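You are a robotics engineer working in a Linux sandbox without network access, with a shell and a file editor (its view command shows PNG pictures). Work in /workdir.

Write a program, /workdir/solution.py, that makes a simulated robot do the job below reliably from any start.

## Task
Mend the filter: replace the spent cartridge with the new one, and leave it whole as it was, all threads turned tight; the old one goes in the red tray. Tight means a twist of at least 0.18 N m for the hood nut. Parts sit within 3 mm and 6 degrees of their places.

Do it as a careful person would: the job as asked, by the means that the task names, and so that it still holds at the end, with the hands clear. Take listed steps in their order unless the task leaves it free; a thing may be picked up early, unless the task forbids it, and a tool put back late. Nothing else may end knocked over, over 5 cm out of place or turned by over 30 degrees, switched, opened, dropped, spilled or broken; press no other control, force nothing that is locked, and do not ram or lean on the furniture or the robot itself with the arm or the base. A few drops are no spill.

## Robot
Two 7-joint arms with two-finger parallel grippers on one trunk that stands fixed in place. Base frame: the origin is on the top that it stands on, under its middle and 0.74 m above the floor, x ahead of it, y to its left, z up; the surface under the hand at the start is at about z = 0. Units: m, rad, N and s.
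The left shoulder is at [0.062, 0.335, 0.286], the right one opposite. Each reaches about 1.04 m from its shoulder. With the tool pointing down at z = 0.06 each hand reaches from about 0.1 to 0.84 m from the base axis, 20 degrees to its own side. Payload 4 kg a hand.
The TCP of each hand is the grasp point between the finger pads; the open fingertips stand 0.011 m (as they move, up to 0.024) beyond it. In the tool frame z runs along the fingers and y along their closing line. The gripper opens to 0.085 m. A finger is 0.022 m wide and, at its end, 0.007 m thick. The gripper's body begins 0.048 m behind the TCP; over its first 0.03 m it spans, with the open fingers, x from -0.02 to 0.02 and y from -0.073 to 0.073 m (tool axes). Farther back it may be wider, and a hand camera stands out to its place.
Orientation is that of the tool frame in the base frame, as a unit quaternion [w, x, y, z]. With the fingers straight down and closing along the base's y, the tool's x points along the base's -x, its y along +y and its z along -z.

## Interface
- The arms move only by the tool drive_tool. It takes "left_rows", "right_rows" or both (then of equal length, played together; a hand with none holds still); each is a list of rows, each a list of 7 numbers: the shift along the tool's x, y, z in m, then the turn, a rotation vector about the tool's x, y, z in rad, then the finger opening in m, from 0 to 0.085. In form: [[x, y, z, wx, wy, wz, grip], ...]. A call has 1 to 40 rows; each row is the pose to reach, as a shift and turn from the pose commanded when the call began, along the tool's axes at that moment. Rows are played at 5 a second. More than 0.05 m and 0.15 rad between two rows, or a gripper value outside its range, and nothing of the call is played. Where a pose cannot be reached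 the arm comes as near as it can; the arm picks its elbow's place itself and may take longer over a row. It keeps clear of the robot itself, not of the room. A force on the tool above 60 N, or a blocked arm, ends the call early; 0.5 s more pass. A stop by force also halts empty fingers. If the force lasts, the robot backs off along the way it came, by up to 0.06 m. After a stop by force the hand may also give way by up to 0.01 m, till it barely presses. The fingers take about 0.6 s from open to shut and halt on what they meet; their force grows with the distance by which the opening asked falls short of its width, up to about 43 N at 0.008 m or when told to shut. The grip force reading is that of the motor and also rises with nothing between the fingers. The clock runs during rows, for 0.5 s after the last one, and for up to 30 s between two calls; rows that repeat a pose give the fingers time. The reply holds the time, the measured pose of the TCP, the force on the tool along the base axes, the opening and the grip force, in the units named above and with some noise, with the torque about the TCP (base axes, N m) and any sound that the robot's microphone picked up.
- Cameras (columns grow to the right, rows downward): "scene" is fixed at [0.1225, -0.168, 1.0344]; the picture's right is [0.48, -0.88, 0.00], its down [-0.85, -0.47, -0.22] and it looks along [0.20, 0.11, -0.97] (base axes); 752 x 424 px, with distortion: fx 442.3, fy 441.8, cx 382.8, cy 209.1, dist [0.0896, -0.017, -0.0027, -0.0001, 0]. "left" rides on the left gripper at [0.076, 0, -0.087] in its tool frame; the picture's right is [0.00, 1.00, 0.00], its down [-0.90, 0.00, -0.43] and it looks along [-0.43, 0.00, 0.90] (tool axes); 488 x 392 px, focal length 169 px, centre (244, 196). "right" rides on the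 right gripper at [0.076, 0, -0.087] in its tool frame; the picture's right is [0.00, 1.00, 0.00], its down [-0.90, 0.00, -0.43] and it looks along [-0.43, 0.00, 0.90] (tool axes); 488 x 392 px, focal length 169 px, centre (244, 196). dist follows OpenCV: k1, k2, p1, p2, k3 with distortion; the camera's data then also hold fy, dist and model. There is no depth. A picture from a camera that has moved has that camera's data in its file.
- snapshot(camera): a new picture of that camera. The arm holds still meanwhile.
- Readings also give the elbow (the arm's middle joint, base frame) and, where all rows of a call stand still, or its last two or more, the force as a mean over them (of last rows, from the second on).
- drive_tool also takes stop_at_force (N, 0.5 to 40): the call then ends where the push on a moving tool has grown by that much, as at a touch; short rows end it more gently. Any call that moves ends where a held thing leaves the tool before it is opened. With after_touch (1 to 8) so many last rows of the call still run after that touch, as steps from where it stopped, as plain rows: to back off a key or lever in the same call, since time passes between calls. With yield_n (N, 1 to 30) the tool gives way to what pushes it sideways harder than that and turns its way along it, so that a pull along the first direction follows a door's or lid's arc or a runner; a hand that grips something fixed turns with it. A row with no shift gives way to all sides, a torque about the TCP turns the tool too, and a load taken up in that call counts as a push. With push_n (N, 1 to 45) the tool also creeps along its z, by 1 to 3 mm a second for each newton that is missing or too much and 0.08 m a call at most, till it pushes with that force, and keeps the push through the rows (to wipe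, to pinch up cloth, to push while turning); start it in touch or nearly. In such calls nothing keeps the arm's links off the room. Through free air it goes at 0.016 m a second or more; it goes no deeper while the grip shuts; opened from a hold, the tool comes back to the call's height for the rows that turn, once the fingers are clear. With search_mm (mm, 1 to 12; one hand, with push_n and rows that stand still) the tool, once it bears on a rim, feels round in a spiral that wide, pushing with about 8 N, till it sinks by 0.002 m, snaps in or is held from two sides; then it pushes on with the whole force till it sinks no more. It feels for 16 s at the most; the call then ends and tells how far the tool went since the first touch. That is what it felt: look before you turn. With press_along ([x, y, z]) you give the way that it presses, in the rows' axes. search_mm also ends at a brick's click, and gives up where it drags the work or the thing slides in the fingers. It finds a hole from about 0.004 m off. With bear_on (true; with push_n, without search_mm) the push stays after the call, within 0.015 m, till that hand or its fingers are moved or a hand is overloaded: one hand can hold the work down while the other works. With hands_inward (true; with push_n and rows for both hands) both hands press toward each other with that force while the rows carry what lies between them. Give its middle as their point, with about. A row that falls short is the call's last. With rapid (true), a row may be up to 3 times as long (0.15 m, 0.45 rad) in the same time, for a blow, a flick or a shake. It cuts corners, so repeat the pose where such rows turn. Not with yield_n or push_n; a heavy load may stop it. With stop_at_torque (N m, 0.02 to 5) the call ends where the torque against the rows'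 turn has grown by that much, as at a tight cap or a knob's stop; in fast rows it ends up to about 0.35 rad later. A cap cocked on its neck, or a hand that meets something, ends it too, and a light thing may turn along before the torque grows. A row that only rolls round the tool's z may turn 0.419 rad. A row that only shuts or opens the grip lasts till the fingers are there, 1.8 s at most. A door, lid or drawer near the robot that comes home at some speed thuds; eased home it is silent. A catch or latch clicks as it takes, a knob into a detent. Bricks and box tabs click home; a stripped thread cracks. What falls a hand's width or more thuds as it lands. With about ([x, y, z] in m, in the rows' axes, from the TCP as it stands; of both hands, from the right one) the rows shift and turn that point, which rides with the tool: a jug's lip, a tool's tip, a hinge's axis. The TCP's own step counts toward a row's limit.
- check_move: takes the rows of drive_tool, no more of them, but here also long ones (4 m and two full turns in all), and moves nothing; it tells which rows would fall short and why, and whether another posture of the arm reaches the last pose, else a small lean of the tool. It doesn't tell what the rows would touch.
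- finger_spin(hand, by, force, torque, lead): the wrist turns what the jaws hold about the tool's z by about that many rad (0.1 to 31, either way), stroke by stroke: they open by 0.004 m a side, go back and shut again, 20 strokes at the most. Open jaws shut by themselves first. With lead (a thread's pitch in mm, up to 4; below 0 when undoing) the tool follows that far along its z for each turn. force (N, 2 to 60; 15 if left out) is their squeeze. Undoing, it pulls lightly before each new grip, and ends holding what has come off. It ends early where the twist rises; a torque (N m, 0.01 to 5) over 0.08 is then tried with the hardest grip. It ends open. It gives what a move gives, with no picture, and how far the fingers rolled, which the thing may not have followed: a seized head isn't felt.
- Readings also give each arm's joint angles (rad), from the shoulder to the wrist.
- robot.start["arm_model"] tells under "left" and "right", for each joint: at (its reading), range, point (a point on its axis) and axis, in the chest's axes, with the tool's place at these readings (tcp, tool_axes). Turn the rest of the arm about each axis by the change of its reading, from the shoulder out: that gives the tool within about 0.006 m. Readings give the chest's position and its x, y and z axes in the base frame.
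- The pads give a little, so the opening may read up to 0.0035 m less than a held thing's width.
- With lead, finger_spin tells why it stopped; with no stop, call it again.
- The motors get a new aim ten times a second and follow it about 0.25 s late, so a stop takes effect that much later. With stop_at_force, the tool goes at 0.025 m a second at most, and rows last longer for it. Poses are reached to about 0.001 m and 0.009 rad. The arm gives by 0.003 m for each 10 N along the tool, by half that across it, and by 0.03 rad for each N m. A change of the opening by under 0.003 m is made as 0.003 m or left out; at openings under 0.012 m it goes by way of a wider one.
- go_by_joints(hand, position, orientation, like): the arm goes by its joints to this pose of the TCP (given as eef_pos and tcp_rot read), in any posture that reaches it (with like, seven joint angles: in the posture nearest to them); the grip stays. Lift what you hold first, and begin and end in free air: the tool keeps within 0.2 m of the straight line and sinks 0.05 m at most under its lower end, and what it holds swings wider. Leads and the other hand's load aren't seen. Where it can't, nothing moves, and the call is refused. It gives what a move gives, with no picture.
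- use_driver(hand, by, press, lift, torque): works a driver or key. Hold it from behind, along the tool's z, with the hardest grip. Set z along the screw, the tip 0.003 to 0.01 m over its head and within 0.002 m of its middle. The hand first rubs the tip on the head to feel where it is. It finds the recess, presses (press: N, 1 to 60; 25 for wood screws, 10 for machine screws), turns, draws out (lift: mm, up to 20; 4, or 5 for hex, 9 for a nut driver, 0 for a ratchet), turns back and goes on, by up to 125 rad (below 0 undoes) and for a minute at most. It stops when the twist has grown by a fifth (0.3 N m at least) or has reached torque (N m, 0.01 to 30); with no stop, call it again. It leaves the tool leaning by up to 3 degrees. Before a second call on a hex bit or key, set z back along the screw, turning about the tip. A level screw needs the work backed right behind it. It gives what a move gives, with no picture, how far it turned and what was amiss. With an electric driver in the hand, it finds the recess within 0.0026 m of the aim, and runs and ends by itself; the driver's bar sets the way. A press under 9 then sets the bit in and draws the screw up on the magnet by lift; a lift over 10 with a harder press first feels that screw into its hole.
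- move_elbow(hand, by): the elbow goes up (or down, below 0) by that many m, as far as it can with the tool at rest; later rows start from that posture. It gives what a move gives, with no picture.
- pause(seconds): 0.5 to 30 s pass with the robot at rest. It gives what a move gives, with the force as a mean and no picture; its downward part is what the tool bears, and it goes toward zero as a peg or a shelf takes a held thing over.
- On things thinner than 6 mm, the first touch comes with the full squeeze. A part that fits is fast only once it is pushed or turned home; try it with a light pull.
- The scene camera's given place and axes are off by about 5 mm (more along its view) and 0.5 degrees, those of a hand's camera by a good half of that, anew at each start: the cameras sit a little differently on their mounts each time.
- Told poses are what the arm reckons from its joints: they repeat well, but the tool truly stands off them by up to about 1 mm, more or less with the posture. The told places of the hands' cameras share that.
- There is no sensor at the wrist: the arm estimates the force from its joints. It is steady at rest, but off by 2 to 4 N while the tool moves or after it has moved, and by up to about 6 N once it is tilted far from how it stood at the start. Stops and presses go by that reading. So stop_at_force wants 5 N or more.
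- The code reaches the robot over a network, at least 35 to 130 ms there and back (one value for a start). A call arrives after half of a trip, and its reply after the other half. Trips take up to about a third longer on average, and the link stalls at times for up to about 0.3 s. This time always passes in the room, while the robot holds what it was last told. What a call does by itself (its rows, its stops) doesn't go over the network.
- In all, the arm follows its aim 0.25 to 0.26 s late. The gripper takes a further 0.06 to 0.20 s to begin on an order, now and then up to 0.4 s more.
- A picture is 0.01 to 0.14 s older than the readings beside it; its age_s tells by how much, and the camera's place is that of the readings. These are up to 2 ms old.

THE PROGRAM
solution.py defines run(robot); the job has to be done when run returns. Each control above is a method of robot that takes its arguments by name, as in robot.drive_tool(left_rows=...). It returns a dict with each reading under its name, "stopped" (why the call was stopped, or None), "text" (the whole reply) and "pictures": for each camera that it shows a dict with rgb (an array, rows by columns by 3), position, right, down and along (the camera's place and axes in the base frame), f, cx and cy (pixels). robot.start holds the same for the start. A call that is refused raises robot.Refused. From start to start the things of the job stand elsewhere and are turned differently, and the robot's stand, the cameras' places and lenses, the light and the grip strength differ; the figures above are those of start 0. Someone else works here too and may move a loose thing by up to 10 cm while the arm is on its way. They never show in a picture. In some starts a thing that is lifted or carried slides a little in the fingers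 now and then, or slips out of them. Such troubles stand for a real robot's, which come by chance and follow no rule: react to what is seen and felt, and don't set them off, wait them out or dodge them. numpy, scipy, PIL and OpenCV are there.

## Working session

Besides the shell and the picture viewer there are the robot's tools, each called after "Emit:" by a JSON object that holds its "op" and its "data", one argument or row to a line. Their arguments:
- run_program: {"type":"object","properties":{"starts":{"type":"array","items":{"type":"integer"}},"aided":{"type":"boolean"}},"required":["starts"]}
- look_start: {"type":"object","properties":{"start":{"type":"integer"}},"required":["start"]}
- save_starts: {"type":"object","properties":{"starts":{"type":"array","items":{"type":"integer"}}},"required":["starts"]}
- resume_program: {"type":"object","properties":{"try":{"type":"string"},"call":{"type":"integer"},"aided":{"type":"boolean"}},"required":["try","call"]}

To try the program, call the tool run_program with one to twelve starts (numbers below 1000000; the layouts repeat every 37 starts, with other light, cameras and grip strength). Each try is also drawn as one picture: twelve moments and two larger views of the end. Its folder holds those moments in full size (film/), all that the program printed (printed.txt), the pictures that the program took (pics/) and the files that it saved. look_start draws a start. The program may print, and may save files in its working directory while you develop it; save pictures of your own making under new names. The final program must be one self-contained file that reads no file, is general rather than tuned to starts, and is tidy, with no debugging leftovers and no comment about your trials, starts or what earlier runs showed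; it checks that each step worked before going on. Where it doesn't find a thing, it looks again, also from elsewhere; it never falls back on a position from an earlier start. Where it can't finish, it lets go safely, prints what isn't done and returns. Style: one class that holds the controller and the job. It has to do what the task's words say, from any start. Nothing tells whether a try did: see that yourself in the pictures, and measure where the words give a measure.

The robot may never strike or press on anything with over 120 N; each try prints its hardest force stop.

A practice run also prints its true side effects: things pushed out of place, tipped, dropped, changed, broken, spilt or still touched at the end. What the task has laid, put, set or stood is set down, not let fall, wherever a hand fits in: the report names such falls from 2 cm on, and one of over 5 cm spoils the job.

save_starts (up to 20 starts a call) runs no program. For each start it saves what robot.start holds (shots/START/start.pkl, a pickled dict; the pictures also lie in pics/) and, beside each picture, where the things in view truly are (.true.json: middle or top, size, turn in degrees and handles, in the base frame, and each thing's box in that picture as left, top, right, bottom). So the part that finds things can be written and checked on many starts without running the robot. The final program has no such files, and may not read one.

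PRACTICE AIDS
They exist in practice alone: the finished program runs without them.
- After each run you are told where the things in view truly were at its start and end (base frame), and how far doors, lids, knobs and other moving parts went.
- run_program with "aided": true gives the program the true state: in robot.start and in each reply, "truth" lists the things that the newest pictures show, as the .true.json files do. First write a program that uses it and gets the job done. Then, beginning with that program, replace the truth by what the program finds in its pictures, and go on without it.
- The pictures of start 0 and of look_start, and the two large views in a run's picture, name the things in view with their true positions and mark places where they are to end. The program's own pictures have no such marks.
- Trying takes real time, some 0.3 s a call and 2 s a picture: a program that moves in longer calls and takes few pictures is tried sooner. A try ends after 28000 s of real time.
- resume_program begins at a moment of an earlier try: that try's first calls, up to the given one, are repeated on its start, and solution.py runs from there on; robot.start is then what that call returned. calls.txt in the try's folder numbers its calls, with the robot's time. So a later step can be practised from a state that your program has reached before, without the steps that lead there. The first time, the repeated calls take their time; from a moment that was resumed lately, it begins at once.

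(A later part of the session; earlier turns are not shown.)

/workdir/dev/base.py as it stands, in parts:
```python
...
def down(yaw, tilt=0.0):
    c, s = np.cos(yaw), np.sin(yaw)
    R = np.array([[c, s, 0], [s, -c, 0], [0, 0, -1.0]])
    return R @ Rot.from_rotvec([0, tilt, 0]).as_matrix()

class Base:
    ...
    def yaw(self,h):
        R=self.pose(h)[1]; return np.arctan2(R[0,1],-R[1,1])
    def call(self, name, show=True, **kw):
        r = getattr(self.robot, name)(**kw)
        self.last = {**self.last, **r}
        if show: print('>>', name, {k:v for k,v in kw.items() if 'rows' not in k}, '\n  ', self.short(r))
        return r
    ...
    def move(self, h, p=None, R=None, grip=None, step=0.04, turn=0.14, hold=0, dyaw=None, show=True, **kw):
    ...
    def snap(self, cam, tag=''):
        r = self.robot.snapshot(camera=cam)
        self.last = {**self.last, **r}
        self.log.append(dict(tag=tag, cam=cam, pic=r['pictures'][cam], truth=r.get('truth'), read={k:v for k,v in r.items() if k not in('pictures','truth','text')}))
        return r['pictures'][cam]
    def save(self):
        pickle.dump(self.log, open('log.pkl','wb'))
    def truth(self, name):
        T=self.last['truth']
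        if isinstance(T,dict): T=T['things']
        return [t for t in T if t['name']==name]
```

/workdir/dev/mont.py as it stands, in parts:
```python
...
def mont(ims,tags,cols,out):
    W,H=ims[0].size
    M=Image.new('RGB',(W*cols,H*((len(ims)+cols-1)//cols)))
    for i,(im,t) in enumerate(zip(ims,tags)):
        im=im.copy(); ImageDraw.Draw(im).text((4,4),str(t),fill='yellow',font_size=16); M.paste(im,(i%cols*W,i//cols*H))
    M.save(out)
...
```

```bash
cd /workdir; ls -d --time-style=full-iso -l runs/01[23]*/{solution.py,printed.txt}; for d in runs/01[23]*; do grep -v "^>>" $d/printed.txt | sed 's/left_//g; s/| tcp_rot[^|]*//; s/| left joints.*\]//; s/| grasp[^|]*//'; done
```

```text
-rw-r--r-- 1 agent agent 5786 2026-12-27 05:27:53.849493163 +0000 runs/012_start0/printed.txt
-rw-r--r-- 1 agent agent 3717 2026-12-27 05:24:52.413295288 +0000 runs/012_start0/solution.py
-rw-r--r-- 1 agent agent 5816 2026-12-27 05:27:34.297492559 +0000 runs/012_start4/printed.txt
-rw-r--r-- 1 agent agent 3717 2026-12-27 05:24:52.074547131 +0000 runs/012_start4/solution.py
   time: 6.3 | eef_pos: [0.2025, -0.0602, 0.1031] | ft_force: [-0.3, -0.9, 0.8] | wrist_torque: [0.21, -0.17, -0.08] | width: 0.0383 | joint angles: [0.799, 0.613, -0.607, 1.888, 0.476, 0.789, 2.416] 
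   T [('filter tu', [0.236, -0.107, 0.033], -54.0, 0), ('hood nut', [0.202, -0.06, 0.072], -54.0, 0), ('hood nut', [0.27, -0.154, 0.072], -54.0, 0)]
   time: 8.2 | eef_pos: [0.2022, -0.0604, 0.1027] | ft_force: [-0.8, 0.6, 1.3] | wrist_torque: [0.0, -0.1, -0.04] | width: 0.0383 | joint angles: [0.78, 0.623, -0.641, 1.89, 0.508, 0.796, 2.768]
   T [('filter tu', [0.236, -0.107, 0.033], -54.0, 0), ('hood nut', [0.202, -0.06, 0.072], -54.0, 0), ('hood nut', [0.27, -0.154, 0.072], -54.0, 0)]
   time: 25.9 | eef_pos: [0.2021, -0.0596, 0.1036] | ft_force: [0.0, 0.0, 0.3] | wrist_torque: [0.14, 0.07, -0.05] | width: 0.024 | joint angles: [0.845, 0.59, -0.538, 1.895, 0.422, 0.768, -2.752]
   T [('filter tu', [0.236, -0.107, 0.033], -54.0, 0), ('hood nut', [0.202, -0.059, 0.073], -93.0, 0), ('hood nut', [0.27, -0.154, 0.072], -54.0, 0)]
   time: 43.5 | eef_pos: [0.2019, -0.0599, 0.1039] | ft_force: [1.2, 0.1, 1.0] | wrist_torque: [0.02, 0.2, -0.02] | width: 0.0383 | joint angles: [0.771, 0.625, -0.654, 1.888, 0.513, 0.805, 2.759]
   T [('filter tu', [0.236, -0.107, 0.033], -54.0, 0), ('hood nut', [0.202, -0.059, 0.073], -93.0, 0), ('hood nut', [0.27, -0.154, 0.072], -54.0, 0)]
   time: 61.4 | eef_pos: [0.2018, -0.06, 0.1049] | ft_force: [0.4, -0.6, 1.0] | wrist_torque: [0.08, 0.15, -0.17] | width: 0.024 | joint angles: [0.841, 0.59, -0.543, 1.894, 0.422, 0.771, -2.752]
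   T [('filter tu', [0.236, -0.107, 0.033], -54.0, 0), ('hood nut', [0.202, -0.06, 0.074], -136.0, 0), ('hood nut', [0.27, -0.154, 0.072], -54.0, 0)]
   time: 79.0 | eef_pos: [0.2017, -0.0602, 0.1047] | ft_force: [-0.1, -0.3, 0.3] | wrist_torque: [0.13, -0.04, -0.02] | width: 0.0383 | joint angles: [0.773, 0.623, -0.651, 1.887, 0.508, 0.805, 2.766]
   T [('filter tu', [0.236, -0.107, 0.033], -54.0, 0), ('hood nut', [0.202, -0.06, 0.074], -136.0, 0), ('hood nut', [0.27, -0.154, 0.072], -54.0, 0)]
   time: 96.9 | eef_pos: [0.2013, -0.06, 0.1056] | ft_force: [-1.3, -0.4, 1.3] | wrist_torque: [0.18, -0.15, -0.1] | width: 0.024 | joint angles: [0.848, 0.586, -0.534, 1.892, 0.415, 0.775, -2.749]
   T [('filter tu', [0.236, -0.107, 0.033], -54.0, 0), ('hood nut', [0.202, -0.06, 0.075], 179.0, 0), ('hood nut', [0.271, -0.153, 0.072], -54.0, 0)]
   time: 114.5 | eef_pos: [0.2015, -0.0601, 0.1055] | ft_force: [-0.3, 0.1, 1.2] | wrist_torque: [0.03, -0.05, -0.06] | width: 0.0383 | joint angles: [0.768, 0.623, -0.661, 1.887, 0.513, 0.81, 2.758]
   T [('filter tu', [0.236, -0.107, 0.033], -54.0, 0), ('hood nut', [0.202, -0.06, 0.075], 179.0, 0), ('hood nut', [0.271, -0.153, 0.072], -54.0, 0)]
   time: 8.2 | eef_pos: [0.3856, -0.0104, 0.1034] | ft_force: [-0.9, -0.2, -1.4] | wrist_torque: [-0.07, -0.11, 0.03] | width: 0.0384 | joint angles: [0.377, 0.735, -0.686, 1.695, 0.562, 0.918, 2.787] 
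   T [('filter tu', [0.405, -0.064, 0.033], -70.0, 0), ('hood nut', [0.385, -0.009, 0.072], -70.0, 0), ('hood nut', [0.425, -0.118, 0.072], -70.0, 0)]
   time: 9.1 | eef_pos: [0.3853, -0.0096, 0.1032] | ft_force: [-1.2, 0.0, -1.3] | wrist_torque: [-0.11, -0.22, -0.02] | width: 0.0384 | joint angles: [0.375, 0.735, -0.689, 1.698, 0.564, 0.918, 2.794]
   T [('filter tu', [0.405, -0.064, 0.033], -70.0, 0), ('hood nut', [0.385, -0.009, 0.072], -70.0, 0), ('hood nut', [0.425, -0.118, 0.072], -70.0, 0)]
   time: 26.9 | eef_pos: [0.3846, -0.01, 0.1041] | ft_force: [-1.9, -0.9, -0.3] | wrist_torque: [0.05, -0.25, -0.07] | width: 0.024 | joint angles: [0.415, 0.709, -0.618, 1.7, 0.503, 0.895, -2.751]
   T [('filter tu', [0.405, -0.063, 0.033], -70.0, 0), ('hood nut', [0.385, -0.009, 0.073], -115.0, 0), ('hood nut', [0.426, -0.118, 0.072], -70.0, 0)]
   time: 44.5 | eef_pos: [0.3855, -0.0095, 0.104] | ft_force: [-2.3, -0.6, -1.4] | wrist_torque: [0.0, -0.39, -0.03] | width: 0.0384 | joint angles: [0.356, 0.744, -0.721, 1.696, 0.586, 0.93, 2.775]
   T [('filter tu', [0.405, -0.063, 0.033], -70.0, 0), ('hood nut', [0.385, -0.009, 0.073], -115.0, 0), ('hood nut', [0.426, -0.118, 0.072], -70.0, 0)]
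   time: 62.4 | eef_pos: [0.3852, -0.0096, 0.1049] | ft_force: [-3.4, -0.9, -1.1] | wrist_torque: [0.12, -0.49, -0.11] | width: 0.0244 | joint angles: [0.417, 0.705, -0.613, 1.703, 0.501, 0.89, -2.749]
   T [('filter tu', [0.406, -0.064, 0.033], -70.0, 0), ('hood nut', [0.386, -0.009, 0.074], -159.0, 0), ('hood nut', [0.426, -0.118, 0.072], -70.0, 0)]
   time: 80.0 | eef_pos: [0.3853, -0.0097, 0.1048] | ft_force: [-1.6, 0.4, -1.0] | wrist_torque: [-0.08, -0.22, -0.07] | width: 0.0384 | joint angles: [0.363, 0.738, -0.709, 1.696, 0.574, 0.927, 2.793]
   T [('filter tu', [0.406, -0.064, 0.033], -70.0, 0), ('hood nut', [0.386, -0.009, 0.074], -159.0, 0), ('hood nut', [0.426, -0.118, 0.072], -70.0, 0)]
   time: 97.7 | eef_pos: [0.3847, -0.0098, 0.1055] | ft_force: [-2.0, -1.1, -1.2] | wrist_torque: [0.02, -0.34, -0.19] | width: 0.0244 | joint angles: [0.414, 0.705, -0.621, 1.703, 0.504, 0.895, -2.754]
   T [('filter tu', [0.406, -0.064, 0.033], -69.0, 0), ('hood nut', [0.385, -0.009, 0.075], 158.0, 0), ('hood nut', [0.426, -0.118, 0.072], -69.0, 0)]
   time: 115.3 | eef_pos: [0.3857, -0.0096, 0.1055] | ft_force: [-1.1, -0.2, -0.2] | wrist_torque: [0.02, -0.19, -0.14] | width: 0.038 | joint angles: [0.36, 0.738, -0.714, 1.696, 0.579, 0.93, 2.782]
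   T [('filter tu', [0.406, -0.064, 0.033], -69.0, 0), ('hood nut', [0.385, -0.009, 0.075], 158.0, 0), ('hood nut', [0.426, -0.118, 0.072], -69.0, 0)]
```

```bash
cd /workdir; cat > dev/e1.py <<'E'
def run(robot):
    b=Base(robot)
    h='left'
    def T(tag):
        b.snap(h,tag)
        print(tag,b.last['time'],[(t['centre'],t['yaw'],t['tilt']) for t in b.last['truth'] if t['name'] in ('filter tub','hood nut') and t['centre'][2]>0.03][:3],b.last['left_joint angles'])
    f=b.truth('filter tub')[0]
    fc=np.array(f['centre']); fy=np.radians(f['yaw'])
    ex=np.array([np.cos(fy),np.sin(fy),0])
    r=b.move('right',[0.35,-0.55,0.38],show=False)
    n=fc+0.058*ex
    b.move(h,[n[0]-0.05,n[1],0.3],show=False)
    def roll(S,w,g,dz=0):
        N=int(np.ceil(abs(S)/w))
        b.call('drive_tool',left_rows=[[0,0,0,0,0,0,g]]+[[0,0,dz*i/N,0,0,S*i/N,g] for i in range(1,N+1)],show=False)
    b.move(h,[n[0],n[1],0.2],show=False)
    roll(-b.last['left_joint angles'][6]*1.15,0.3,0.045)
    b.move(h,[n[0],n[1],0.14],grip=0.045,show=False)
    b.move(h,[n[0],n[1],0.103],down(b.yaw(h)),step=0.01,grip=0.038,show=False); T('at')
    at=0
    for name,S,w in (('A',-3.14,0.3),('B',-5.2,0.2),('C',4.2,0.2),('D',-3.14,0.2)):
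        roll(-S/2-at,0.2,0.038); at=-S/2
        for k in range(3):
            roll(S,w,0.021,S/6283)
            j=b.last['left_joint angles']
            roll(-S,w,0.038)
            T(f'{name}{k}')
        print(j)
    b.save()
E
cat dev/base.py dev/e1.py > solution.py
```

```text
(no output)
```

Emit:
{"op": "run_program", "data": {
  "starts": [0,4,10,12,30,28],
  "aided": true
}}

```text
start 0: the program ran to its end; ended at 143 s after 47 calls; force stops 0; side effects: none; picture: runs/013_start0/film.png
truly, at the start (base frame, m): filter tub middle [0.236, -0.107, 0.033], turned -54.0 degrees; new cartridge middle [0.376, -0.126, 0.028], turned 65.0 degrees; fan hood middle [0.236, -0.107, 0.066], turned -54.0 degrees; hood nut middle [0.202, -0.06, 0.072], turned -54.0 degrees; hood nut middle [0.27, -0.154, 0.072], turned -54.0 degrees; red tray top [0.31, 0.127, 0.004], turned -102.0 degrees; fume filter leaflet middle [0.619, -0.176, 0.133], turned -91.0 degrees; extruder cover middle [0.39, -0.495, 0.007], turned -84.0 degrees; extruder body middle [0.38, -0.595, 0.011], turned -98.0 degrees; tension lever middle [0.27, -0.529, 0.007], turned -80.0 degrees; scrap tray middle [0.31, 0.127, 0.013], turned -102.0 degrees; extruder leaflet middle [0.609, -0.73, 0.133], turned -90.0 degrees; pivot bush middle [0.28, -0.62, 0.008], turned -90.0 degrees
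truly, at the end (base frame, m): filter tub middle [0.232, -0.11, 0.033], turned -51.0 degrees; new cartridge middle [0.376, -0.126, 0.028], turned 65.0 degrees; fan hood middle [0.232, -0.11, 0.066], turned -51.0 degrees; hood nut middle [0.195, -0.065, 0.072], turned -51.0 degrees; hood nut middle [0.268, -0.155, 0.076], turned 94.0 degrees; red tray top [0.31, 0.127, 0.004], turned -102.0 degrees; scrap tray middle [0.31, 0.127, 0.013], turned -102.0 degrees; fume filter leaflet middle [0.619, -0.176, 0.133], turned -91.0 degrees; extruder cover middle [0.39, -0.495, 0.007], turned -84.0 degrees; extruder body middle [0.38, -0.595, 0.011], turned -98.0 degrees; tension lever middle [0.27, -0.529, 0.007], turned -80.0 degrees; extruder leaflet middle [0.609, -0.73, 0.133], turned -90.0 degrees
at 10.7 [([0.236, -0.107, 0.033], -54.0, 0), ([0.202, -0.06, 0.072], -54.0, 0), ([0.27, -0.154, 0.072], -54.0, 0)] [1.473, 0.764, 0.546, 1.515, -0.449, 0.991, 0.302]
A0 20.1 [([0.235, -0.108, 0.033], -53.0, 0), ([0.2, -0.061, 0.072], -53.0, 0), ([0.27, -0.154, 0.073], 126.0, 0)] [0.761, 0.848, -0.726, 1.484, 0.616, 1.045, 1.047]
A1 27.1 [([0.235, -0.108, 0.033], -53.0, 0), ([0.2, -0.062, 0.072], -53.0, 0), ([0.27, -0.154, 0.073], -52.0, 0)] [0.733, 0.873, -0.791, 1.477, 0.668, 1.075, 1.011]
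A2 34.9 [([0.236, -0.108, 0.033], -53.0, 0), ([0.201, -0.062, 0.072], -53.0, 0), ([0.271, -0.154, 0.074], 130.0, 0)] [0.686, 0.918, -0.902, 1.475, 0.763, 1.127, 0.942]
[1.658, 0.869, 0.915, 1.52, -0.738, 1.127, -1.051]
B0 49.6 [([0.235, -0.109, 0.033], -52.0, 0), ([0.199, -0.063, 0.072], -52.0, 0), ([0.27, -0.155, 0.075], 64.0, 0)] [0.613, 1.016, -1.108, 1.473, 0.93, 1.236, 1.868]
B1 62.4 [([0.234, -0.109, 0.033], -52.0, 0), ([0.198, -0.063, 0.072], -52.0, 0), ([0.27, -0.154, 0.076], 3.0, 0)] [0.609, 1.025, -1.126, 1.47, 0.942, 1.25, 1.861]
B2 75.0 [([0.234, -0.109, 0.033], -51.0, 0), ([0.198, -0.063, 0.072], -51.0, 0), ([0.27, -0.154, 0.076], -71.0, 0)] [0.609, 1.018, -1.117, 1.471, 0.934, 1.243, 1.864]
[1.244, 0.712, 0.148, 1.503, -0.126, 0.934, -2.557]
C0 91.4 [([0.234, -0.109, 0.033], -52.0, 0), ([0.198, -0.064, 0.072], -52.0, 0), ([0.27, -0.155, 0.076], 49.0, 0)] [1.154, 0.716, -0.012, 1.494, 0.009, 0.934, -2.162]
C1 101.8 [([0.234, -0.109, 0.033], -52.0, 0), ([0.198, -0.063, 0.072], -52.0, 0), ([0.27, -0.155, 0.075], 167.0, 0)] [1.152, 0.716, -0.007, 1.497, 0.0, 0.927, -2.161]
C2 112.2 [([0.235, -0.109, 0.033], -51.0, 0), ([0.199, -0.064, 0.072], -51.0, 0), ([0.271, -0.154, 0.074], -72.0, 0)] [1.159, 0.721, 0.003, 1.492, -0.007, 0.932, -2.15]
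[0.639, 0.976, -1.03, 1.475, 0.869, 1.189, 1.405]
D0 125.5 [([0.234, -0.109, 0.033], -52.0, 0), ([0.198, -0.063, 0.072], -52.0, 0), ([0.269, -0.155, 0.075], 105.0, 0)] [0.675, 0.925, -0.925, 1.475, 0.777, 1.138, 0.934]
D1 134.1 [([0.233, -0.11, 0.033], -48.0, 0), ([0.194, -0.067, 0.072], -48.0, 0), ([0.272, -0.153, 0.075], -85.0, 0)] [0.672, 0.927, -0.932, 1.478, 0.784, 1.136, 0.925]
D2 142.9 [([0.232, -0.11, 0.033], -51.0, 0), ([0.195, -0.065, 0.072], -51.0, 0), ([0.268, -0.155, 0.076], 94.0, 0)] [0.674, 0.925, -0.93, 1.475, 0.78, 1.138, 0.937]
[1.068, 0.721, -0.15, 1.497, 0.122, 0.93, -1.719]

start 4: the program ran to its end; ended at 146 s after 47 calls; force stops 0; side effects: none; picture: runs/013_start4/film.png
truly, at the start (base frame, m): filter tub middle [0.405, -0.064, 0.033], turned -70.0 degrees; new cartridge middle [0.275, -0.05, 0.028], turned 80.0 degrees; fan hood middle [0.405, -0.064, 0.066], turned -70.0 degrees; hood nut middle [0.385, -0.009, 0.072], turned -70.0 degrees; hood nut middle [0.425, -0.118, 0.072], turned -70.0 degrees; red tray top [0.199, 0.108, 0.004], turned 55.0 degrees; fume filter leaflet middle [0.611, -0.088, 0.133], turned -92.0 degrees; extruder cover middle [0.39, -0.395, 0.007], turned -84.0 degrees; extruder body middle [0.38, -0.495, 0.011], turned -98.0 degrees; tension lever middle [0.27, -0.429, 0.007], turned -80.0 degrees; scrap tray middle [0.199, 0.108, 0.013], turned 55.0 degrees; pivot bush middle [0.28, -0.52, 0.008], turned -90.0 degrees; extruder leaflet middle [0.609, -0.63, 0.133], turned -90.0 degrees
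truly, at the end (base frame, m): filter tub middle [0.401, -0.065, 0.033], turned -66.0 degrees; new cartridge middle [0.275, -0.05, 0.028], turned 80.0 degrees; fan hood middle [0.401, -0.065, 0.066], turned -66.0 degrees; hood nut middle [0.378, -0.012, 0.072], turned -66.0 degrees; hood nut middle [0.425, -0.118, 0.076], turned 104.0 degrees; red tray top [0.199, 0.108, 0.004], turned 55.0 degrees; fume filter leaflet middle [0.611, -0.088, 0.133], turned -92.0 degrees; extruder cover middle [0.39, -0.395, 0.007], turned -84.0 degrees; scrap tray middle [0.199, 0.108, 0.013], turned 55.0 degrees; tension lever middle [0.27, -0.429, 0.007], turned -80.0 degrees; extruder body middle [0.38, -0.495, 0.011], turned -98.0 degrees; pivot bush middle [0.28, -0.52, 0.008], turned -90.0 degrees; extruder leaflet middle [0.609, -0.63, 0.133], turned -90.0 degrees; feed knob middle [0.355, -0.73, 0.007], turned 90.0 degrees; idler bearing middle [0.28, -0.74, 0.004], turned -90.0 degrees; hex screwdriver middle [0.393, -0.881, 0.076], turned -90.0 degrees
at 13.0 [([0.405, -0.064, 0.033], -70.0, 0), ([0.385, -0.009, 0.072], -70.0, 0), ([0.425, -0.118, 0.072], -70.0, 0)] [1.236, 0.897, 0.7, 1.306, -0.588, 1.147, 0.349]
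A0 23.2 [([0.405, -0.064, 0.033], -69.0, 0), ([0.384, -0.01, 0.072], -69.0, 0), ([0.426, -0.118, 0.073], 110.0, 0)] [0.501, 0.979, -0.831, 1.267, 0.721, 1.196, 1.042]
A1 30.7 [([0.404, -0.065, 0.033], -69.0, 0), ([0.384, -0.01, 0.072], -69.0, 0), ([0.425, -0.119, 0.073], -70.0, 0)] [0.478, 1.002, -0.892, 1.265, 0.773, 1.22, 1.011]
A2 38.2 [([0.403, -0.065, 0.033], -67.0, 0), ([0.381, -0.011, 0.072], -67.0, 0), ([0.425, -0.118, 0.074], 110.0, 0)] [0.48, 0.998, -0.89, 1.271, 0.777, 1.218, 1.007]
[1.353, 0.99, 0.993, 1.312, -0.826, 1.265, -1.079]
B0 52.7 [([0.402, -0.065, 0.033], -67.0, 0), ([0.38, -0.012, 0.072], -67.0, 0), ([0.425, -0.119, 0.075], 47.0, 0)] [0.422, 1.084, -1.087, 1.262, 0.941, 1.321, 1.955]
B1 65.0 [([0.401, -0.066, 0.033], -66.0, 0), ([0.378, -0.013, 0.072], -66.0, 0), ([0.425, -0.119, 0.076], -14.0, 0)] [0.424, 1.084, -1.089, 1.262, 0.944, 1.321, 1.951]
B2 77.9 [([0.401, -0.065, 0.033], -66.0, 0), ([0.377, -0.013, 0.072], -66.0, 0), ([0.425, -0.118, 0.076], -75.0, 0)] [0.421, 1.087, -1.1, 1.26, 0.951, 1.33, 1.95]
[0.935, 0.813, 0.096, 1.288, -0.08, 1.042, -2.597]
C0 94.6 [([0.401, -0.065, 0.033], -65.0, 0), ([0.377, -0.012, 0.072], -65.0, 0), ([0.425, -0.118, 0.076], 44.0, 0)] [0.857, 0.817, -0.058, 1.288, 0.052, 1.037, -2.192]
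C1 105.4 [([0.401, -0.065, 0.033], -65.0, 0), ([0.377, -0.013, 0.072], -65.0, 0), ([0.425, -0.118, 0.075], 164.0, 0)] [0.853, 0.819, -0.063, 1.286, 0.056, 1.035, -2.19]
C2 115.9 [([0.402, -0.065, 0.033], -66.0, 0), ([0.378, -0.012, 0.072], -66.0, 0), ([0.425, -0.118, 0.074], -77.0, 0)] [0.85, 0.82, -0.066, 1.288, 0.056, 1.035, -2.194]
[0.443, 1.051, -1.007, 1.264, 0.874, 1.278, 1.491]
D0 129.0 [([0.402, -0.065, 0.033], -66.0, 0), ([0.378, -0.012, 0.072], -66.0, 0), ([0.425, -0.118, 0.075], 104.0, 0)] [0.468, 1.014, -0.929, 1.265, 0.806, 1.237, 0.995]
D1 137.4 [([0.402, -0.065, 0.033], -66.0, 0), ([0.378, -0.013, 0.072], -66.0, 0), ([0.425, -0.118, 0.075], -76.0, 0)] [0.466, 1.012, -0.925, 1.271, 0.801, 1.232, 0.995]
D2 146.3 [([0.401, -0.065, 0.033], -66.0, 0), ([0.378, -0.012, 0.072], -66.0, 0), ([0.425, -0.118, 0.076], 104.0, 0)] [0.468, 1.016, -0.932, 1.258, 0.806, 1.248, 1.0]
[0.777, 0.831, -0.208, 1.278, 0.175, 1.051, -1.744]

start 10: the program ran to its end; ended at 152 s after 47 calls; force stops 0; side effects: none; picture: runs/013_start10/film.png
truly, at the start (base frame, m): filter tub middle [0.601, 0.371, 0.033], turned -139.0 degrees; new cartridge middle [0.452, 0.28, 0.028], turned 150.0 degrees; fan hood middle [0.601, 0.371, 0.066], turned -139.0 degrees; hood nut middle [0.644, 0.41, 0.072], turned -139.0 degrees; hood nut middle [0.557, 0.333, 0.072], turned -139.0 degrees; red tray top [0.725, 0.507, 0.004], turned -124.0 degrees; extruder cover middle [0.35, 0.081, 0.007], turned -129.0 degrees; extruder body middle [0.272, 0.018, 0.011], turned -143.0 degrees; tension lever middle [0.241, 0.142, 0.007], turned -125.0 degrees; pivot bush middle [0.184, 0.071, 0.008], turned -135.0 degrees; extruder leaflet middle [0.338, -0.24, 0.133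], turned -135.0 degrees; scrap tray middle [0.725, 0.507, 0.013], turned -124.0 degrees
truly, at the end (base frame, m): filter tub middle [0.599, 0.373, 0.033], turned -136.0 degrees; new cartridge middle [0.452, 0.28, 0.028], turned 150.0 degrees; fan hood middle [0.599, 0.373, 0.066], turned -136.0 degrees; hood nut middle [0.64, 0.414, 0.072], turned -136.0 degrees; hood nut middle [0.557, 0.333, 0.076], turned 36.0 degrees; red tray top [0.725, 0.507, 0.004], turned -124.0 degrees; fume filter leaflet middle [0.79, 0.275, 0.133], turned -132.0 degrees; scrap tray middle [0.725, 0.507, 0.013], turned -124.0 degrees; extruder leaflet middle [0.338, -0.24, 0.133], turned -135.0 degrees; extruder cover middle [0.35, 0.081, 0.007], turned -129.0 degrees; tension lever middle [0.241, 0.142, 0.007], turned -125.0 degrees; extruder body middle [0.272, 0.018, 0.011], turned -143.0 degrees
at 16.3 [([0.601, 0.371, 0.033], -139.0, 0), ([0.644, 0.41, 0.072], -139.0, 0), ([0.557, 0.333, 0.072], -139.0, 0)] [-0.555, 0.915, -1.004, 1.595, 0.841, 1.115, -0.475]
A0 26.1 [([0.6, 0.371, 0.033], -138.0, 0), ([0.643, 0.41, 0.072], -138.0, 0), ([0.557, 0.332, 0.073], 42.0, 0)] [-0.449, 0.803, -0.75, 1.595, 0.62, 0.995, 1.269]
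A1 33.8 [([0.601, 0.372, 0.033], -138.0, 0), ([0.644, 0.411, 0.072], -138.0, 0), ([0.558, 0.334, 0.073], -137.0, 0)] [-0.515, 0.864, -0.897, 1.592, 0.744, 1.063, 1.169]
A2 41.4 [([0.599, 0.371, 0.033], -136.0, 0), ([0.641, 0.411, 0.072], -136.0, 0), ([0.557, 0.331, 0.074], 43.0, 0)] [-0.52, 0.862, -0.902, 1.595, 0.749, 1.059, 1.173]
[0.456, 0.764, 0.777, 1.634, -0.616, 1.007, -0.862]
B0 56.4 [([0.599, 0.374, 0.033], -137.0, 0), ([0.641, 0.413, 0.072], -137.0, 0), ([0.556, 0.334, 0.075], -19.0, 0)] [-0.588, 0.969, -1.105, 1.585, 0.918, 1.187, 2.075]
B1 69.2 [([0.599, 0.374, 0.033], -136.0, 0), ([0.64, 0.415, 0.072], -136.0, 0), ([0.557, 0.334, 0.076], -81.0, 0)] [-0.6, 0.97, -1.115, 1.59, 0.92, 1.183, 2.072]
B2 82.2 [([0.599, 0.374, 0.033], -135.0, 0), ([0.64, 0.414, 0.072], -135.0, 0), ([0.557, 0.333, 0.076], -146.0, 0)] [-0.6, 0.979, -1.129, 1.587, 0.93, 1.197, 2.065]
[0.103, 0.658, 0.176, 1.62, -0.138, 0.878, -2.29]
C0 98.6 [([0.598, 0.373, 0.033], -135.0, 0), ([0.64, 0.414, 0.072], -135.0, 0), ([0.557, 0.332, 0.076], -22.0, 0)] [0.01, 0.656, 0.033, 1.614, -0.035, 0.869, -1.876]
C1 109.5 [([0.599, 0.373, 0.033], -135.0, 0), ([0.64, 0.414, 0.072], -135.0, 0), ([0.558, 0.332, 0.075], 97.0, 0)] [0.023, 0.658, 0.051, 1.616, -0.044, 0.867, -1.866]
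C2 120.3 [([0.599, 0.373, 0.033], -136.0, 0), ([0.64, 0.414, 0.072], -136.0, 0), ([0.557, 0.333, 0.074], -144.0, 0)] [0.01, 0.658, 0.037, 1.621, -0.035, 0.862, -1.873]
[-0.565, 0.922, -1.026, 1.595, 0.855, 1.129, 1.614]
D0 133.5 [([0.599, 0.373, 0.033], -136.0, 0), ([0.64, 0.414, 0.072], -136.0, 0), ([0.557, 0.333, 0.075], 36.0, 0)] [-0.524, 0.871, -0.92, 1.593, 0.766, 1.073, 1.154]
D1 142.6 [([0.599, 0.373, 0.033], -136.0, 0), ([0.64, 0.414, 0.072], -136.0, 0), ([0.557, 0.333, 0.075], -144.0, 0)] [-0.529, 0.874, -0.929, 1.587, 0.763, 1.082, 1.159]
D2 151.5 [([0.599, 0.373, 0.033], -136.0, 0), ([0.64, 0.414, 0.072], -136.0, 0), ([0.557, 0.333, 0.076], 36.0, 0)] [-0.529, 0.874, -0.929, 1.59, 0.766, 1.08, 1.154]
[-0.084, 0.663, -0.119, 1.613, 0.093, 0.871, -1.449]

start 12: the program ran to its end; ended at 147 s after 47 calls; force stops 0; side effects: none; picture: runs/013_start12/film.png
truly, at the start (base frame, m): filter tub middle [0.192, -0.136, 0.033], turned -117.0 degrees; new cartridge middle [0.216, 0.023, 0.028], turned 114.0 degrees; fan hood middle [0.192, -0.136, 0.066], turned -117.0 degrees; hood nut middle [0.219, -0.084, 0.072], turned -117.0 degrees; hood nut middle [0.165, -0.187, 0.072], turned -117.0 degrees; red tray top [0.188, 0.186, 0.004], turned -115.0 degrees; fume filter leaflet middle [0.448, -0.143, 0.133], turned -94.0 degrees; scrap tray middle [0.188, 0.186, 0.013], turned -115.0 degrees; extruder cover middle [0.24, -0.445, 0.007], turned -84.0 degrees; extruder body middle [0.23, -0.545, 0.011], turned -98.0 degrees
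truly, at the end (base frame, m): filter tub middle [0.191, -0.135, 0.033], turned -115.0 degrees; new cartridge middle [0.216, 0.023, 0.028], turned 114.0 degrees; fan hood middle [0.191, -0.135, 0.066], turned -115.0 degrees; hood nut middle [0.216, -0.083, 0.072], turned -115.0 degrees; hood nut middle [0.166, -0.188, 0.076], turned 46.0 degrees; red tray top [0.188, 0.186, 0.004], turned -115.0 degrees; fume filter leaflet middle [0.448, -0.143, 0.133], turned -94.0 degrees; extruder cover middle [0.24, -0.445, 0.007], turned -84.0 degrees; tension lever middle [0.12, -0.479, 0.007], turned -80.0 degrees; extruder leaflet middle [0.459, -0.68, 0.133], turned -90.0 degrees; extruder body middle [0.23, -0.545, 0.011], turned -98.0 degrees; scrap tray middle [0.188, 0.186, 0.013], turned -115.0 degrees; pivot bush middle [0.13, -0.57, 0.008], turned -90.0 degrees
at 11.0 [([0.192, -0.136, 0.033], -117.0, 0), ([0.219, -0.084, 0.072], -117.0, 0), ([0.165, -0.187, 0.072], -117.0, 0)] [1.669, 0.761, 0.518, 1.511, -0.422, 0.984, 0.141]
A0 21.0 [([0.192, -0.136, 0.033], -117.0, 0), ([0.218, -0.085, 0.072], -117.0, 0), ([0.165, -0.188, 0.073], 62.0, 0)] [0.911, 0.901, -0.86, 1.477, 0.733, 1.103, 0.822]
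A1 28.4 [([0.191, -0.136, 0.033], -117.0, 0), ([0.217, -0.084, 0.072], -117.0, 0), ([0.165, -0.188, 0.073], -119.0, 0)] [0.962, 0.853, -0.745, 1.484, 0.635, 1.052, 0.888]
A2 35.7 [([0.191, -0.135, 0.033], -115.0, 0), ([0.216, -0.083, 0.072], -115.0, 0), ([0.166, -0.187, 0.074], 59.0, 0)] [0.909, 0.897, -0.862, 1.477, 0.73, 1.105, 0.829]
[1.82, 0.831, 0.81, 1.52, -0.658, 1.077, -1.257]
B0 50.6 [([0.191, -0.136, 0.033], -116.0, 0), ([0.216, -0.083, 0.072], -116.0, 0), ([0.166, -0.188, 0.075], -3.0, 0)] [0.836, 0.995, -1.068, 1.473, 0.902, 1.213, 1.742]
B1 63.4 [([0.191, -0.136, 0.033], -116.0, 0), ([0.216, -0.083, 0.072], -116.0, 0), ([0.166, -0.188, 0.076], -67.0, 0)] [0.831, 1.002, -1.086, 1.471, 0.913, 1.225, 1.738]
B2 76.3 [([0.191, -0.136, 0.033], -116.0, 0), ([0.216, -0.083, 0.072], -116.0, 0), ([0.165, -0.188, 0.076], -128.0, 0)] [0.829, 1.002, -1.087, 1.471, 0.915, 1.227, 1.731]
[1.489, 0.714, 0.202, 1.504, -0.161, 0.935, -2.667]
C0 92.8 [([0.191, -0.136, 0.033], -116.0, 0), ([0.216, -0.084, 0.072], -116.0, 0), ([0.165, -0.188, 0.076], -9.0, 0)] [1.403, 0.716, 0.065, 1.499, -0.056, 0.929, -2.25]
C1 103.7 [([0.191, -0.136, 0.033], -116.0, 0), ([0.216, -0.083, 0.072], -116.0, 0), ([0.165, -0.188, 0.075], 107.0, 0)] [1.396, 0.714, 0.052, 1.501, -0.045, 0.925, -2.262]
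C2 114.5 [([0.19, -0.136, 0.033], -116.0, 0), ([0.216, -0.084, 0.072], -116.0, 0), ([0.165, -0.188, 0.074], -133.0, 0)] [1.4, 0.714, 0.056, 1.504, -0.045, 0.92, -2.265]
[0.86, 0.955, -0.99, 1.477, 0.838, 1.166, 1.281]
D0 129.6 [([0.19, -0.136, 0.033], -116.0, 0), ([0.216, -0.084, 0.072], -116.0, 0), ([0.165, -0.188, 0.075], 46.0, 0)] [0.904, 0.901, -0.873, 1.482, 0.74, 1.105, 0.815]
D1 138.3 [([0.191, -0.135, 0.033], -116.0, 0), ([0.216, -0.083, 0.072], -116.0, 0), ([0.166, -0.188, 0.075], -134.0, 0)] [0.904, 0.901, -0.874, 1.477, 0.738, 1.11, 0.824]
D2 147.3 [([0.191, -0.135, 0.033], -115.0, 0), ([0.216, -0.083, 0.072], -115.0, 0), ([0.166, -0.188, 0.076], 46.0, 0)] [0.897, 0.908, -0.89, 1.475, 0.75, 1.121, 0.817]
[1.316, 0.721, -0.089, 1.492, 0.075, 0.934, -1.826]

start 30: the program ran to its end; ended at 147 s after 47 calls; force stops 0; side effects: none; picture: runs/013_start30/film.png
truly, at the start (base frame, m): filter tub middle [0.64, 0.449, 0.033], turned -114.0 degrees; new cartridge middle [0.603, 0.291, 0.028], turned -98.0 degrees; fan hood middle [0.64, 0.449, 0.066], turned -114.0 degrees; hood nut middle [0.664, 0.502, 0.072], turned -114.0 degrees; hood nut middle [0.617, 0.396, 0.072], turned -114.0 degrees; red tray top [0.786, 0.578, 0.004], turned -118.0 degrees; extruder body middle [0.308, 0.053, 0.011], turned -143.0 degrees; extruder leaflet middle [0.374, -0.204, 0.133], turned -135.0 degrees; extruder cover middle [0.385, 0.117, 0.007], turned -129.0 degrees; pivot bush middle [0.219, 0.106, 0.008], turned -135.0 degrees; tension lever middle [0.277, 0.178, 0.007], turned -125.0 degrees; feed knob middle [0.124, -0.095, 0.007], turned 45.0 degrees
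truly, at the end (base frame, m): filter tub middle [0.636, 0.451, 0.033], turned -110.0 degrees; new cartridge middle [0.603, 0.291, 0.028], turned -98.0 degrees; fan hood middle [0.636, 0.451, 0.066], turned -110.0 degrees; hood nut middle [0.656, 0.505, 0.072], turned -110.0 degrees; hood nut middle [0.617, 0.396, 0.076], turned 49.0 degrees; red tray top [0.786, 0.578, 0.004], turned -118.0 degrees; fume filter leaflet middle [0.853, 0.277, 0.133], turned -138.0 degrees; scrap tray middle [0.786, 0.578, 0.013], turned -118.0 degrees; extruder leaflet middle [0.374, -0.204, 0.133], turned -135.0 degrees; extruder cover middle [0.385, 0.117, 0.007], turned -129.0 degrees; hex screwdriver middle [0.044, -0.229, 0.076], turned -135.0 degrees; tension lever middle [0.277, 0.178, 0.007], turned -125.0 degrees; cap screw middle [0.102, -0.173, 0.022], turned 45.0 degrees
at 15.4 [([0.64, 0.449, 0.033], -114.0, 0), ([0.664, 0.502, 0.072], -114.0, 0), ([0.617, 0.396, 0.072], -114.0, 0)] [-0.532, 0.955, -0.848, 1.342, 0.735, 1.168, -0.356]
A0 25.3 [([0.64, 0.449, 0.033], -114.0, 0), ([0.663, 0.502, 0.072], -114.0, 0), ([0.616, 0.396, 0.073], 65.0, 0)] [-0.541, 0.958, -0.867, 1.349, 0.756, 1.169, 1.203]
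A1 32.7 [([0.64, 0.45, 0.033], -114.0, 0), ([0.663, 0.503, 0.072], -114.0, 0), ([0.617, 0.397, 0.073], -115.0, 0)] [-0.571, 0.993, -0.951, 1.344, 0.82, 1.211, 1.169]
A2 39.9 [([0.638, 0.449, 0.033], -112.0, 0), ([0.66, 0.502, 0.072], -112.0, 0), ([0.617, 0.395, 0.074], 65.0, 0)] [-0.539, 0.956, -0.866, 1.342, 0.747, 1.173, 1.213]
[0.319, 0.908, 0.853, 1.382, -0.696, 1.168, -0.92]
B0 54.3 [([0.638, 0.45, 0.033], -112.0, 0), ([0.66, 0.503, 0.072], -112.0, 0), ([0.617, 0.396, 0.075], -10.0, 0)] [-0.599, 1.044, -1.054, 1.33, 0.906, 1.278, 2.152]
B1 66.9 [([0.638, 0.45, 0.033], -112.0, 0), ([0.66, 0.504, 0.072], -112.0, 0), ([0.616, 0.396, 0.076], -71.0, 0)] [-0.607, 1.049, -1.077, 1.337, 0.923, 1.283, 2.14]
B2 79.6 [([0.638, 0.45, 0.033], -112.0, 0), ([0.66, 0.504, 0.072], -112.0, 0), ([0.617, 0.396, 0.076], -135.0, 0)] [-0.604, 1.049, -1.075, 1.332, 0.923, 1.288, 2.142]
[-0.037, 0.778, 0.152, 1.365, -0.124, 1.007, -2.354]
C0 95.7 [([0.638, 0.45, 0.033], -112.0, 0), ([0.659, 0.503, 0.072], -112.0, 0), ([0.616, 0.396, 0.076], -10.0, 0)] [-0.101, 0.777, 0.031, 1.367, -0.019, 0.997, -1.936]
C1 106.0 [([0.638, 0.45, 0.033], -112.0, 0), ([0.66, 0.504, 0.072], -112.0, 0), ([0.617, 0.397, 0.075], 110.0, 0)] [-0.117, 0.778, 0.003, 1.367, -0.002, 0.995, -1.95]
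C2 116.6 [([0.637, 0.449, 0.033], -111.0, 0), ([0.658, 0.503, 0.072], -111.0, 0), ([0.616, 0.395, 0.074], -132.0, 0)] [-0.113, 0.778, 0.01, 1.365, -0.005, 0.995, -1.944]
[-0.583, 1.011, -0.991, 1.34, 0.852, 1.236, 1.676]
D0 129.5 [([0.637, 0.451, 0.033], -111.0, 0), ([0.658, 0.505, 0.072], -111.0, 0), ([0.616, 0.397, 0.075], 48.0, 0)] [-0.546, 0.963, -0.883, 1.344, 0.759, 1.182, 1.199]
D1 138.0 [([0.636, 0.45, 0.033], -110.0, 0), ([0.656, 0.504, 0.072], -110.0, 0), ([0.616, 0.395, 0.075], -132.0, 0)] [-0.552, 0.969, -0.899, 1.34, 0.771, 1.19, 1.197]
D2 146.7 [([0.636, 0.451, 0.033], -110.0, 0), ([0.656, 0.505, 0.072], -110.0, 0), ([0.617, 0.396, 0.076], 49.0, 0)] [-0.552, 0.969, -0.899, 1.342, 0.773, 1.19, 1.19]
[-0.201, 0.787, -0.148, 1.358, 0.124, 1.004, -1.51]

start 28: the program ran to its end; ended at 145 s after 47 calls; force stops 0; side effects: none; picture: runs/013_start28/film.png
truly, at the start (base frame, m): filter tub middle [0.193, 0.019, 0.033], turned -93.0 degrees; new cartridge middle [0.214, -0.192, 0.028], turned 56.0 degrees; fan hood middle [0.193, 0.019, 0.066], turned -93.0 degrees; hood nut middle [0.195, 0.077, 0.072], turned -93.0 degrees; hood nut middle [0.19, -0.039, 0.072], turned -93.0 degrees; red tray top [0.321, 0.212, 0.004], turned -88.0 degrees; fume filter leaflet middle [0.55, -0.001, 0.133], turned -83.0 degrees; scrap tray middle [0.321, 0.212, 0.013], turned -88.0 degrees; extruder cover middle [0.34, -0.345, 0.007], turned -84.0 degrees; tension lever middle [0.22, -0.379, 0.007], turned -80.0 degrees; extruder body middle [0.33, -0.445, 0.011], turned -98.0 degrees
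truly, at the end (base frame, m): filter tub middle [0.191, 0.018, 0.033], turned -91.0 degrees; new cartridge middle [0.214, -0.192, 0.028], turned 56.0 degrees; fan hood middle [0.191, 0.018, 0.066], turned -91.0 degrees; hood nut middle [0.192, 0.076, 0.072], turned -91.0 degrees; hood nut middle [0.19, -0.04, 0.076], turned 71.0 degrees; red tray top [0.321, 0.212, 0.004], turned -88.0 degrees; scrap tray middle [0.321, 0.212, 0.013], turned -88.0 degrees; fume filter leaflet middle [0.55, -0.001, 0.133], turned -83.0 degrees; extruder cover middle [0.34, -0.345, 0.007], turned -84.0 degrees; tension lever middle [0.22, -0.379, 0.007], turned -80.0 degrees; extruder leaflet middle [0.559, -0.58, 0.133], turned -90.0 degrees; extruder body middle [0.33, -0.445, 0.011], turned -98.0 degrees; hex screwdriver middle [0.343, -0.831, 0.076], turned -90.0 degrees; feed knob middle [0.305, -0.68, 0.007], turned 90.0 degrees; idler bearing middle [0.23, -0.69, 0.004], turned -90.0 degrees; drive gear middle [0.23, -0.75, 0.007], turned 90.0 degrees
at 13.1 [([0.193, 0.019, 0.033], -93.0, 0), ([0.195, 0.077, 0.072], -93.0, 0), ([0.19, -0.039, 0.072], -93.0, 0)] [1.354, 0.483, 0.169, 1.991, -0.126, 0.674, 0.391]
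A0 22.7 [([0.191, 0.018, 0.033], -91.0, 0), ([0.192, 0.076, 0.072], -91.0, 0), ([0.19, -0.04, 0.073], 85.0, 0)] [0.75, 0.585, -0.674, 1.974, 0.524, 0.75, 1.337]
A1 29.9 [([0.191, 0.019, 0.033], -91.0, 0), ([0.192, 0.077, 0.072], -91.0, 0), ([0.19, -0.039, 0.073], -97.0, 0)] [0.75, 0.588, -0.682, 1.969, 0.532, 0.764, 1.325]
A2 37.0 [([0.191, 0.019, 0.033], -91.0, 0), ([0.193, 0.077, 0.072], -91.0, 0), ([0.19, -0.039, 0.074], 80.0, 0)] [0.745, 0.586, -0.684, 1.97, 0.527, 0.759, 1.33]
[1.695, 0.534, 0.653, 2.005, -0.475, 0.75, -0.834]
B0 51.8 [([0.191, 0.018, 0.033], -91.0, 0), ([0.192, 0.076, 0.072], -91.0, 0), ([0.19, -0.04, 0.075], 18.0, 0)] [0.583, 0.705, -0.97, 1.962, 0.759, 0.885, 2.143]
B1 64.4 [([0.191, 0.018, 0.033], -91.0, 0), ([0.192, 0.076, 0.072], -91.0, 0), ([0.19, -0.04, 0.076], -49.0, 0)] [0.583, 0.702, -0.969, 1.96, 0.754, 0.885, 2.145]
B2 77.1 [([0.191, 0.018, 0.033], -91.0, 0), ([0.192, 0.076, 0.072], -91.0, 0), ([0.189, -0.04, 0.076], -110.0, 0)] [0.583, 0.7, -0.967, 1.962, 0.749, 0.881, 2.149]
[1.557, 0.494, 0.449, 2.0, -0.325, 0.709, -2.009]
C0 93.2 [([0.192, 0.019, 0.033], -91.0, 0), ([0.192, 0.077, 0.072], -91.0, 0), ([0.191, -0.039, 0.076], 8.0, 0)] [1.457, 0.483, 0.316, 1.995, -0.237, 0.695, -1.595]
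C1 103.8 [([0.191, 0.018, 0.033], -91.0, 0), ([0.192, 0.076, 0.072], -91.0, 0), ([0.19, -0.04, 0.075], 131.0, 0)] [1.454, 0.478, 0.309, 2.002, -0.232, 0.682, -1.607]
C2 114.6 [([0.191, 0.018, 0.033], -91.0, 0), ([0.193, 0.076, 0.072], -91.0, 0), ([0.19, -0.04, 0.074], -109.0, 0)] [1.473, 0.485, 0.332, 1.998, -0.244, 0.689, -1.592]
[0.66, 0.641, -0.831, 1.967, 0.649, 0.815, 1.745]
D0 127.8 [([0.191, 0.018, 0.033], -91.0, 0), ([0.193, 0.076, 0.072], -91.0, 0), ([0.19, -0.04, 0.075], 71.0, 0)] [0.737, 0.588, -0.698, 1.974, 0.541, 0.761, 1.318]
D1 136.4 [([0.191, 0.018, 0.033], -91.0, 0), ([0.192, 0.076, 0.072], -91.0, 0), ([0.19, -0.04, 0.075], -109.0, 0)] [0.744, 0.585, -0.686, 1.972, 0.531, 0.759, 1.326]
D2 144.8 [([0.191, 0.018, 0.033], -91.0, 0), ([0.192, 0.076, 0.072], -91.0, 0), ([0.19, -0.04, 0.076], 71.0, 0)] [0.745, 0.581, -0.682, 1.972, 0.52, 0.759, 1.34]
[1.374, 0.475, 0.194, 1.99, -0.14, 0.684, -1.169]
```

```bash
cd /workdir; ls -d --time-style=full-iso -l runs/013*/printed.txt
```

```text
-rw-r--r-- 1 agent agent 2367 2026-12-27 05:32:49.881502316 +0000 runs/013_start0/printed.txt
-rw-r--r-- 1 agent agent 2369 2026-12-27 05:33:05.513502800 +0000 runs/013_start10/printed.txt
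-rw-r--r-- 1 agent agent 2407 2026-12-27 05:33:07.077502848 +0000 runs/013_start12/printed.txt
-rw-r--r-- 1 agent agent 2332 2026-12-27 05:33:12.481503015 +0000 runs/013_start28/printed.txt
-rw-r--r-- 1 agent agent 2377 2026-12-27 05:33:04.661502773 +0000 runs/013_start30/printed.txt
-rw-r--r-- 1 agent agent 2377 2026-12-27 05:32:48.453502272 +0000 runs/013_start4/printed.txt
```

```bash
cd /workdir; python3 - <<'E'
import pickle,numpy as np
from scipy.spatial.transform import Rotation as Rot
seen=set()
for s in range(37):
    d=pickle.load(open(f'shots/{s}/start.pkl','rb'))
    o=[]
    for h in ('left','right'):
        p=d['pictures'][h]; w,x,y,z=d[h+'_tcp_rot']; R=Rot.from_quat([x,y,z,w]).as_matrix()
        o.append((np.round(R.T@(p['position']-d[h+'_eef_pos']),3).tolist(),np.round(R.T@p['along'],2).tolist(),p['f'],p['cx'],p['cy'],p.get('model'),p['rgb'].shape, round(np.degrees(np.arctan2(R[0,1],-R[1,1]))), round(d[h+'_joint angles'][6],1)))
    p=d['pictures']['scene']
    if s%4==0 or s in (7,9,11): print(s,o[0],o[1][-2:],p['f'],p.get('model'),p.get('dist'))
    seen.add((p.get('model'),o[0][5],o[1][5],o[0][2],o[1][2],o[0][7],o[1][7]))
print(seen)
from PIL import Image
import sys; sys.path.insert(0,'dev'); from mont import mont
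mont([Image.open(f).resize((752,424)) for f in ['runs/013_start30/film/11_147s.png','shots/11/pics/000_scene.png','shots/7/pics/000_scene.png','shots/11/pics/000_left.png']],['30 end','11','7','11 left'],2,'dev/a.png')
E
```

```text
0 ([0.076, 0.001, -0.088], [-0.43, 0.0, 0.9], 169.2, 244.0, 196.0, None, (392, 488, 3), 180, 2.5) (-180, -2.6) 442.3 radial [ 0.0896 -0.017  -0.0027 -0.0001  0.    ]
4 ([0.076, 0.001, -0.088], [-0.43, 0.0, 0.9], 169.2, 244.0, 196.0, None, (392, 488, 3), 180, 2.5) (180, 2.5) 542.4 radial [ 0.0896 -0.017  -0.0027 -0.0001  0.    ]
7 ([0.076, -0.0, -0.088], [-0.43, 0.0, 0.9], 169.2, 244.0, 196.0, None, (392, 488, 3), 180, -2.5) (180, 2.2) 567.6 radial [ 0.0896 -0.017  -0.0027 -0.0001  0.    ]
8 ([0.077, 0.001, -0.088], [-0.43, -0.0, 0.9], 169.2, 244.0, 196.0, None, (392, 488, 3), 180, 2.4) (180, 2.5) 505.5 radial [ 0.0896 -0.017  -0.0027 -0.0001  0.    ]
9 ([0.076, -0.001, -0.088], [-0.43, -0.0, 0.9], 169.2, 244.0, 196.0, None, (392, 488, 3), 180, -2.7) (180, 2.2) 537.1 radial [ 0.0896 -0.017  -0.0027 -0.0001  0.    ]
11 ([0.077, 0.0, -0.088], [-0.43, -0.0, 0.9], 169.2, 244.0, 196.0, None, (392, 488, 3), -180, 2.7) (180, 2.4) 408.8 radial [ 0.0896 -0.017  -0.0027 -0.0001  0.    ]
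12 ([0.076, -0.0, -0.088], [-0.43, 0.0, 0.9], 169.2, 244.0, 196.0, None, (392, 488, 3), 180, 2.3) (180, 2.3) 567.6 radial [ 0.0896 -0.017  -0.0027 -0.0001  0.    ]
16 ([0.076, 0.0, -0.088], [-0.43, -0.0, 0.9], 169.2, 244.0, 196.0, None, (392, 488, 3), -180, 2.5) (180, -2.7) 417.9 radial [ 0.0896 -0.017  -0.0027 -0.0001  0.    ]
20 ([0.077, 0.0, -0.088], [-0.43, -0.0, 0.9], 169.2, 244.0, 196.0, None, (392, 488, 3), 180, 2.5) (180, 2.5) 450.8 radial [ 0.0896 -0.017  -0.0027 -0.0001  0.    ]
24 ([0.076, -0.0, -0.088], [-0.43, -0.0, 0.9], 169.2, 244.0, 196.0, None, (392, 488, 3), -180, 2.3) (180, 2.5) 502.9 radial [ 0.0896 -0.017  -0.0027 -0.0001  0.    ]
28 ([0.076, -0.001, -0.088], [-0.43, 0.0, 0.9], 169.2, 244.0, 196.0, None, (392, 488, 3), 180, 2.6) (180, 2.5) 458.7 radial [ 0.0896 -0.017  -0.0027 -0.0001  0.    ]
32 ([0.076, -0.0, -0.088], [-0.43, -0.0, 0.9], 169.2, 244.0, 196.0, None, (392, 488, 3), 180, -2.6) (180, 2.3) 567.6 radial [ 0.0896 -0.017  -0.0027 -0.0001  0.    ]
36 ([0.077, 0.0, -0.088], [-0.43, -0.0, 0.9], 169.2, 244.0, 196.0, None, (392, 488, 3), -180, 2.4) (180, 2.5) 455.1 radial [ 0.0896 -0.017  -0.0027 -0.0001  0.    ]
{('radial', None, None, 169.2, 169.2, 180, -180), ('radial', None, None, 169.2, 169.2, 180, 180), ('radial', None, None, 169.2, 169.2, -180, 180), ('radial', None, None, 169.2, 169.2, -180, -180)}
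```

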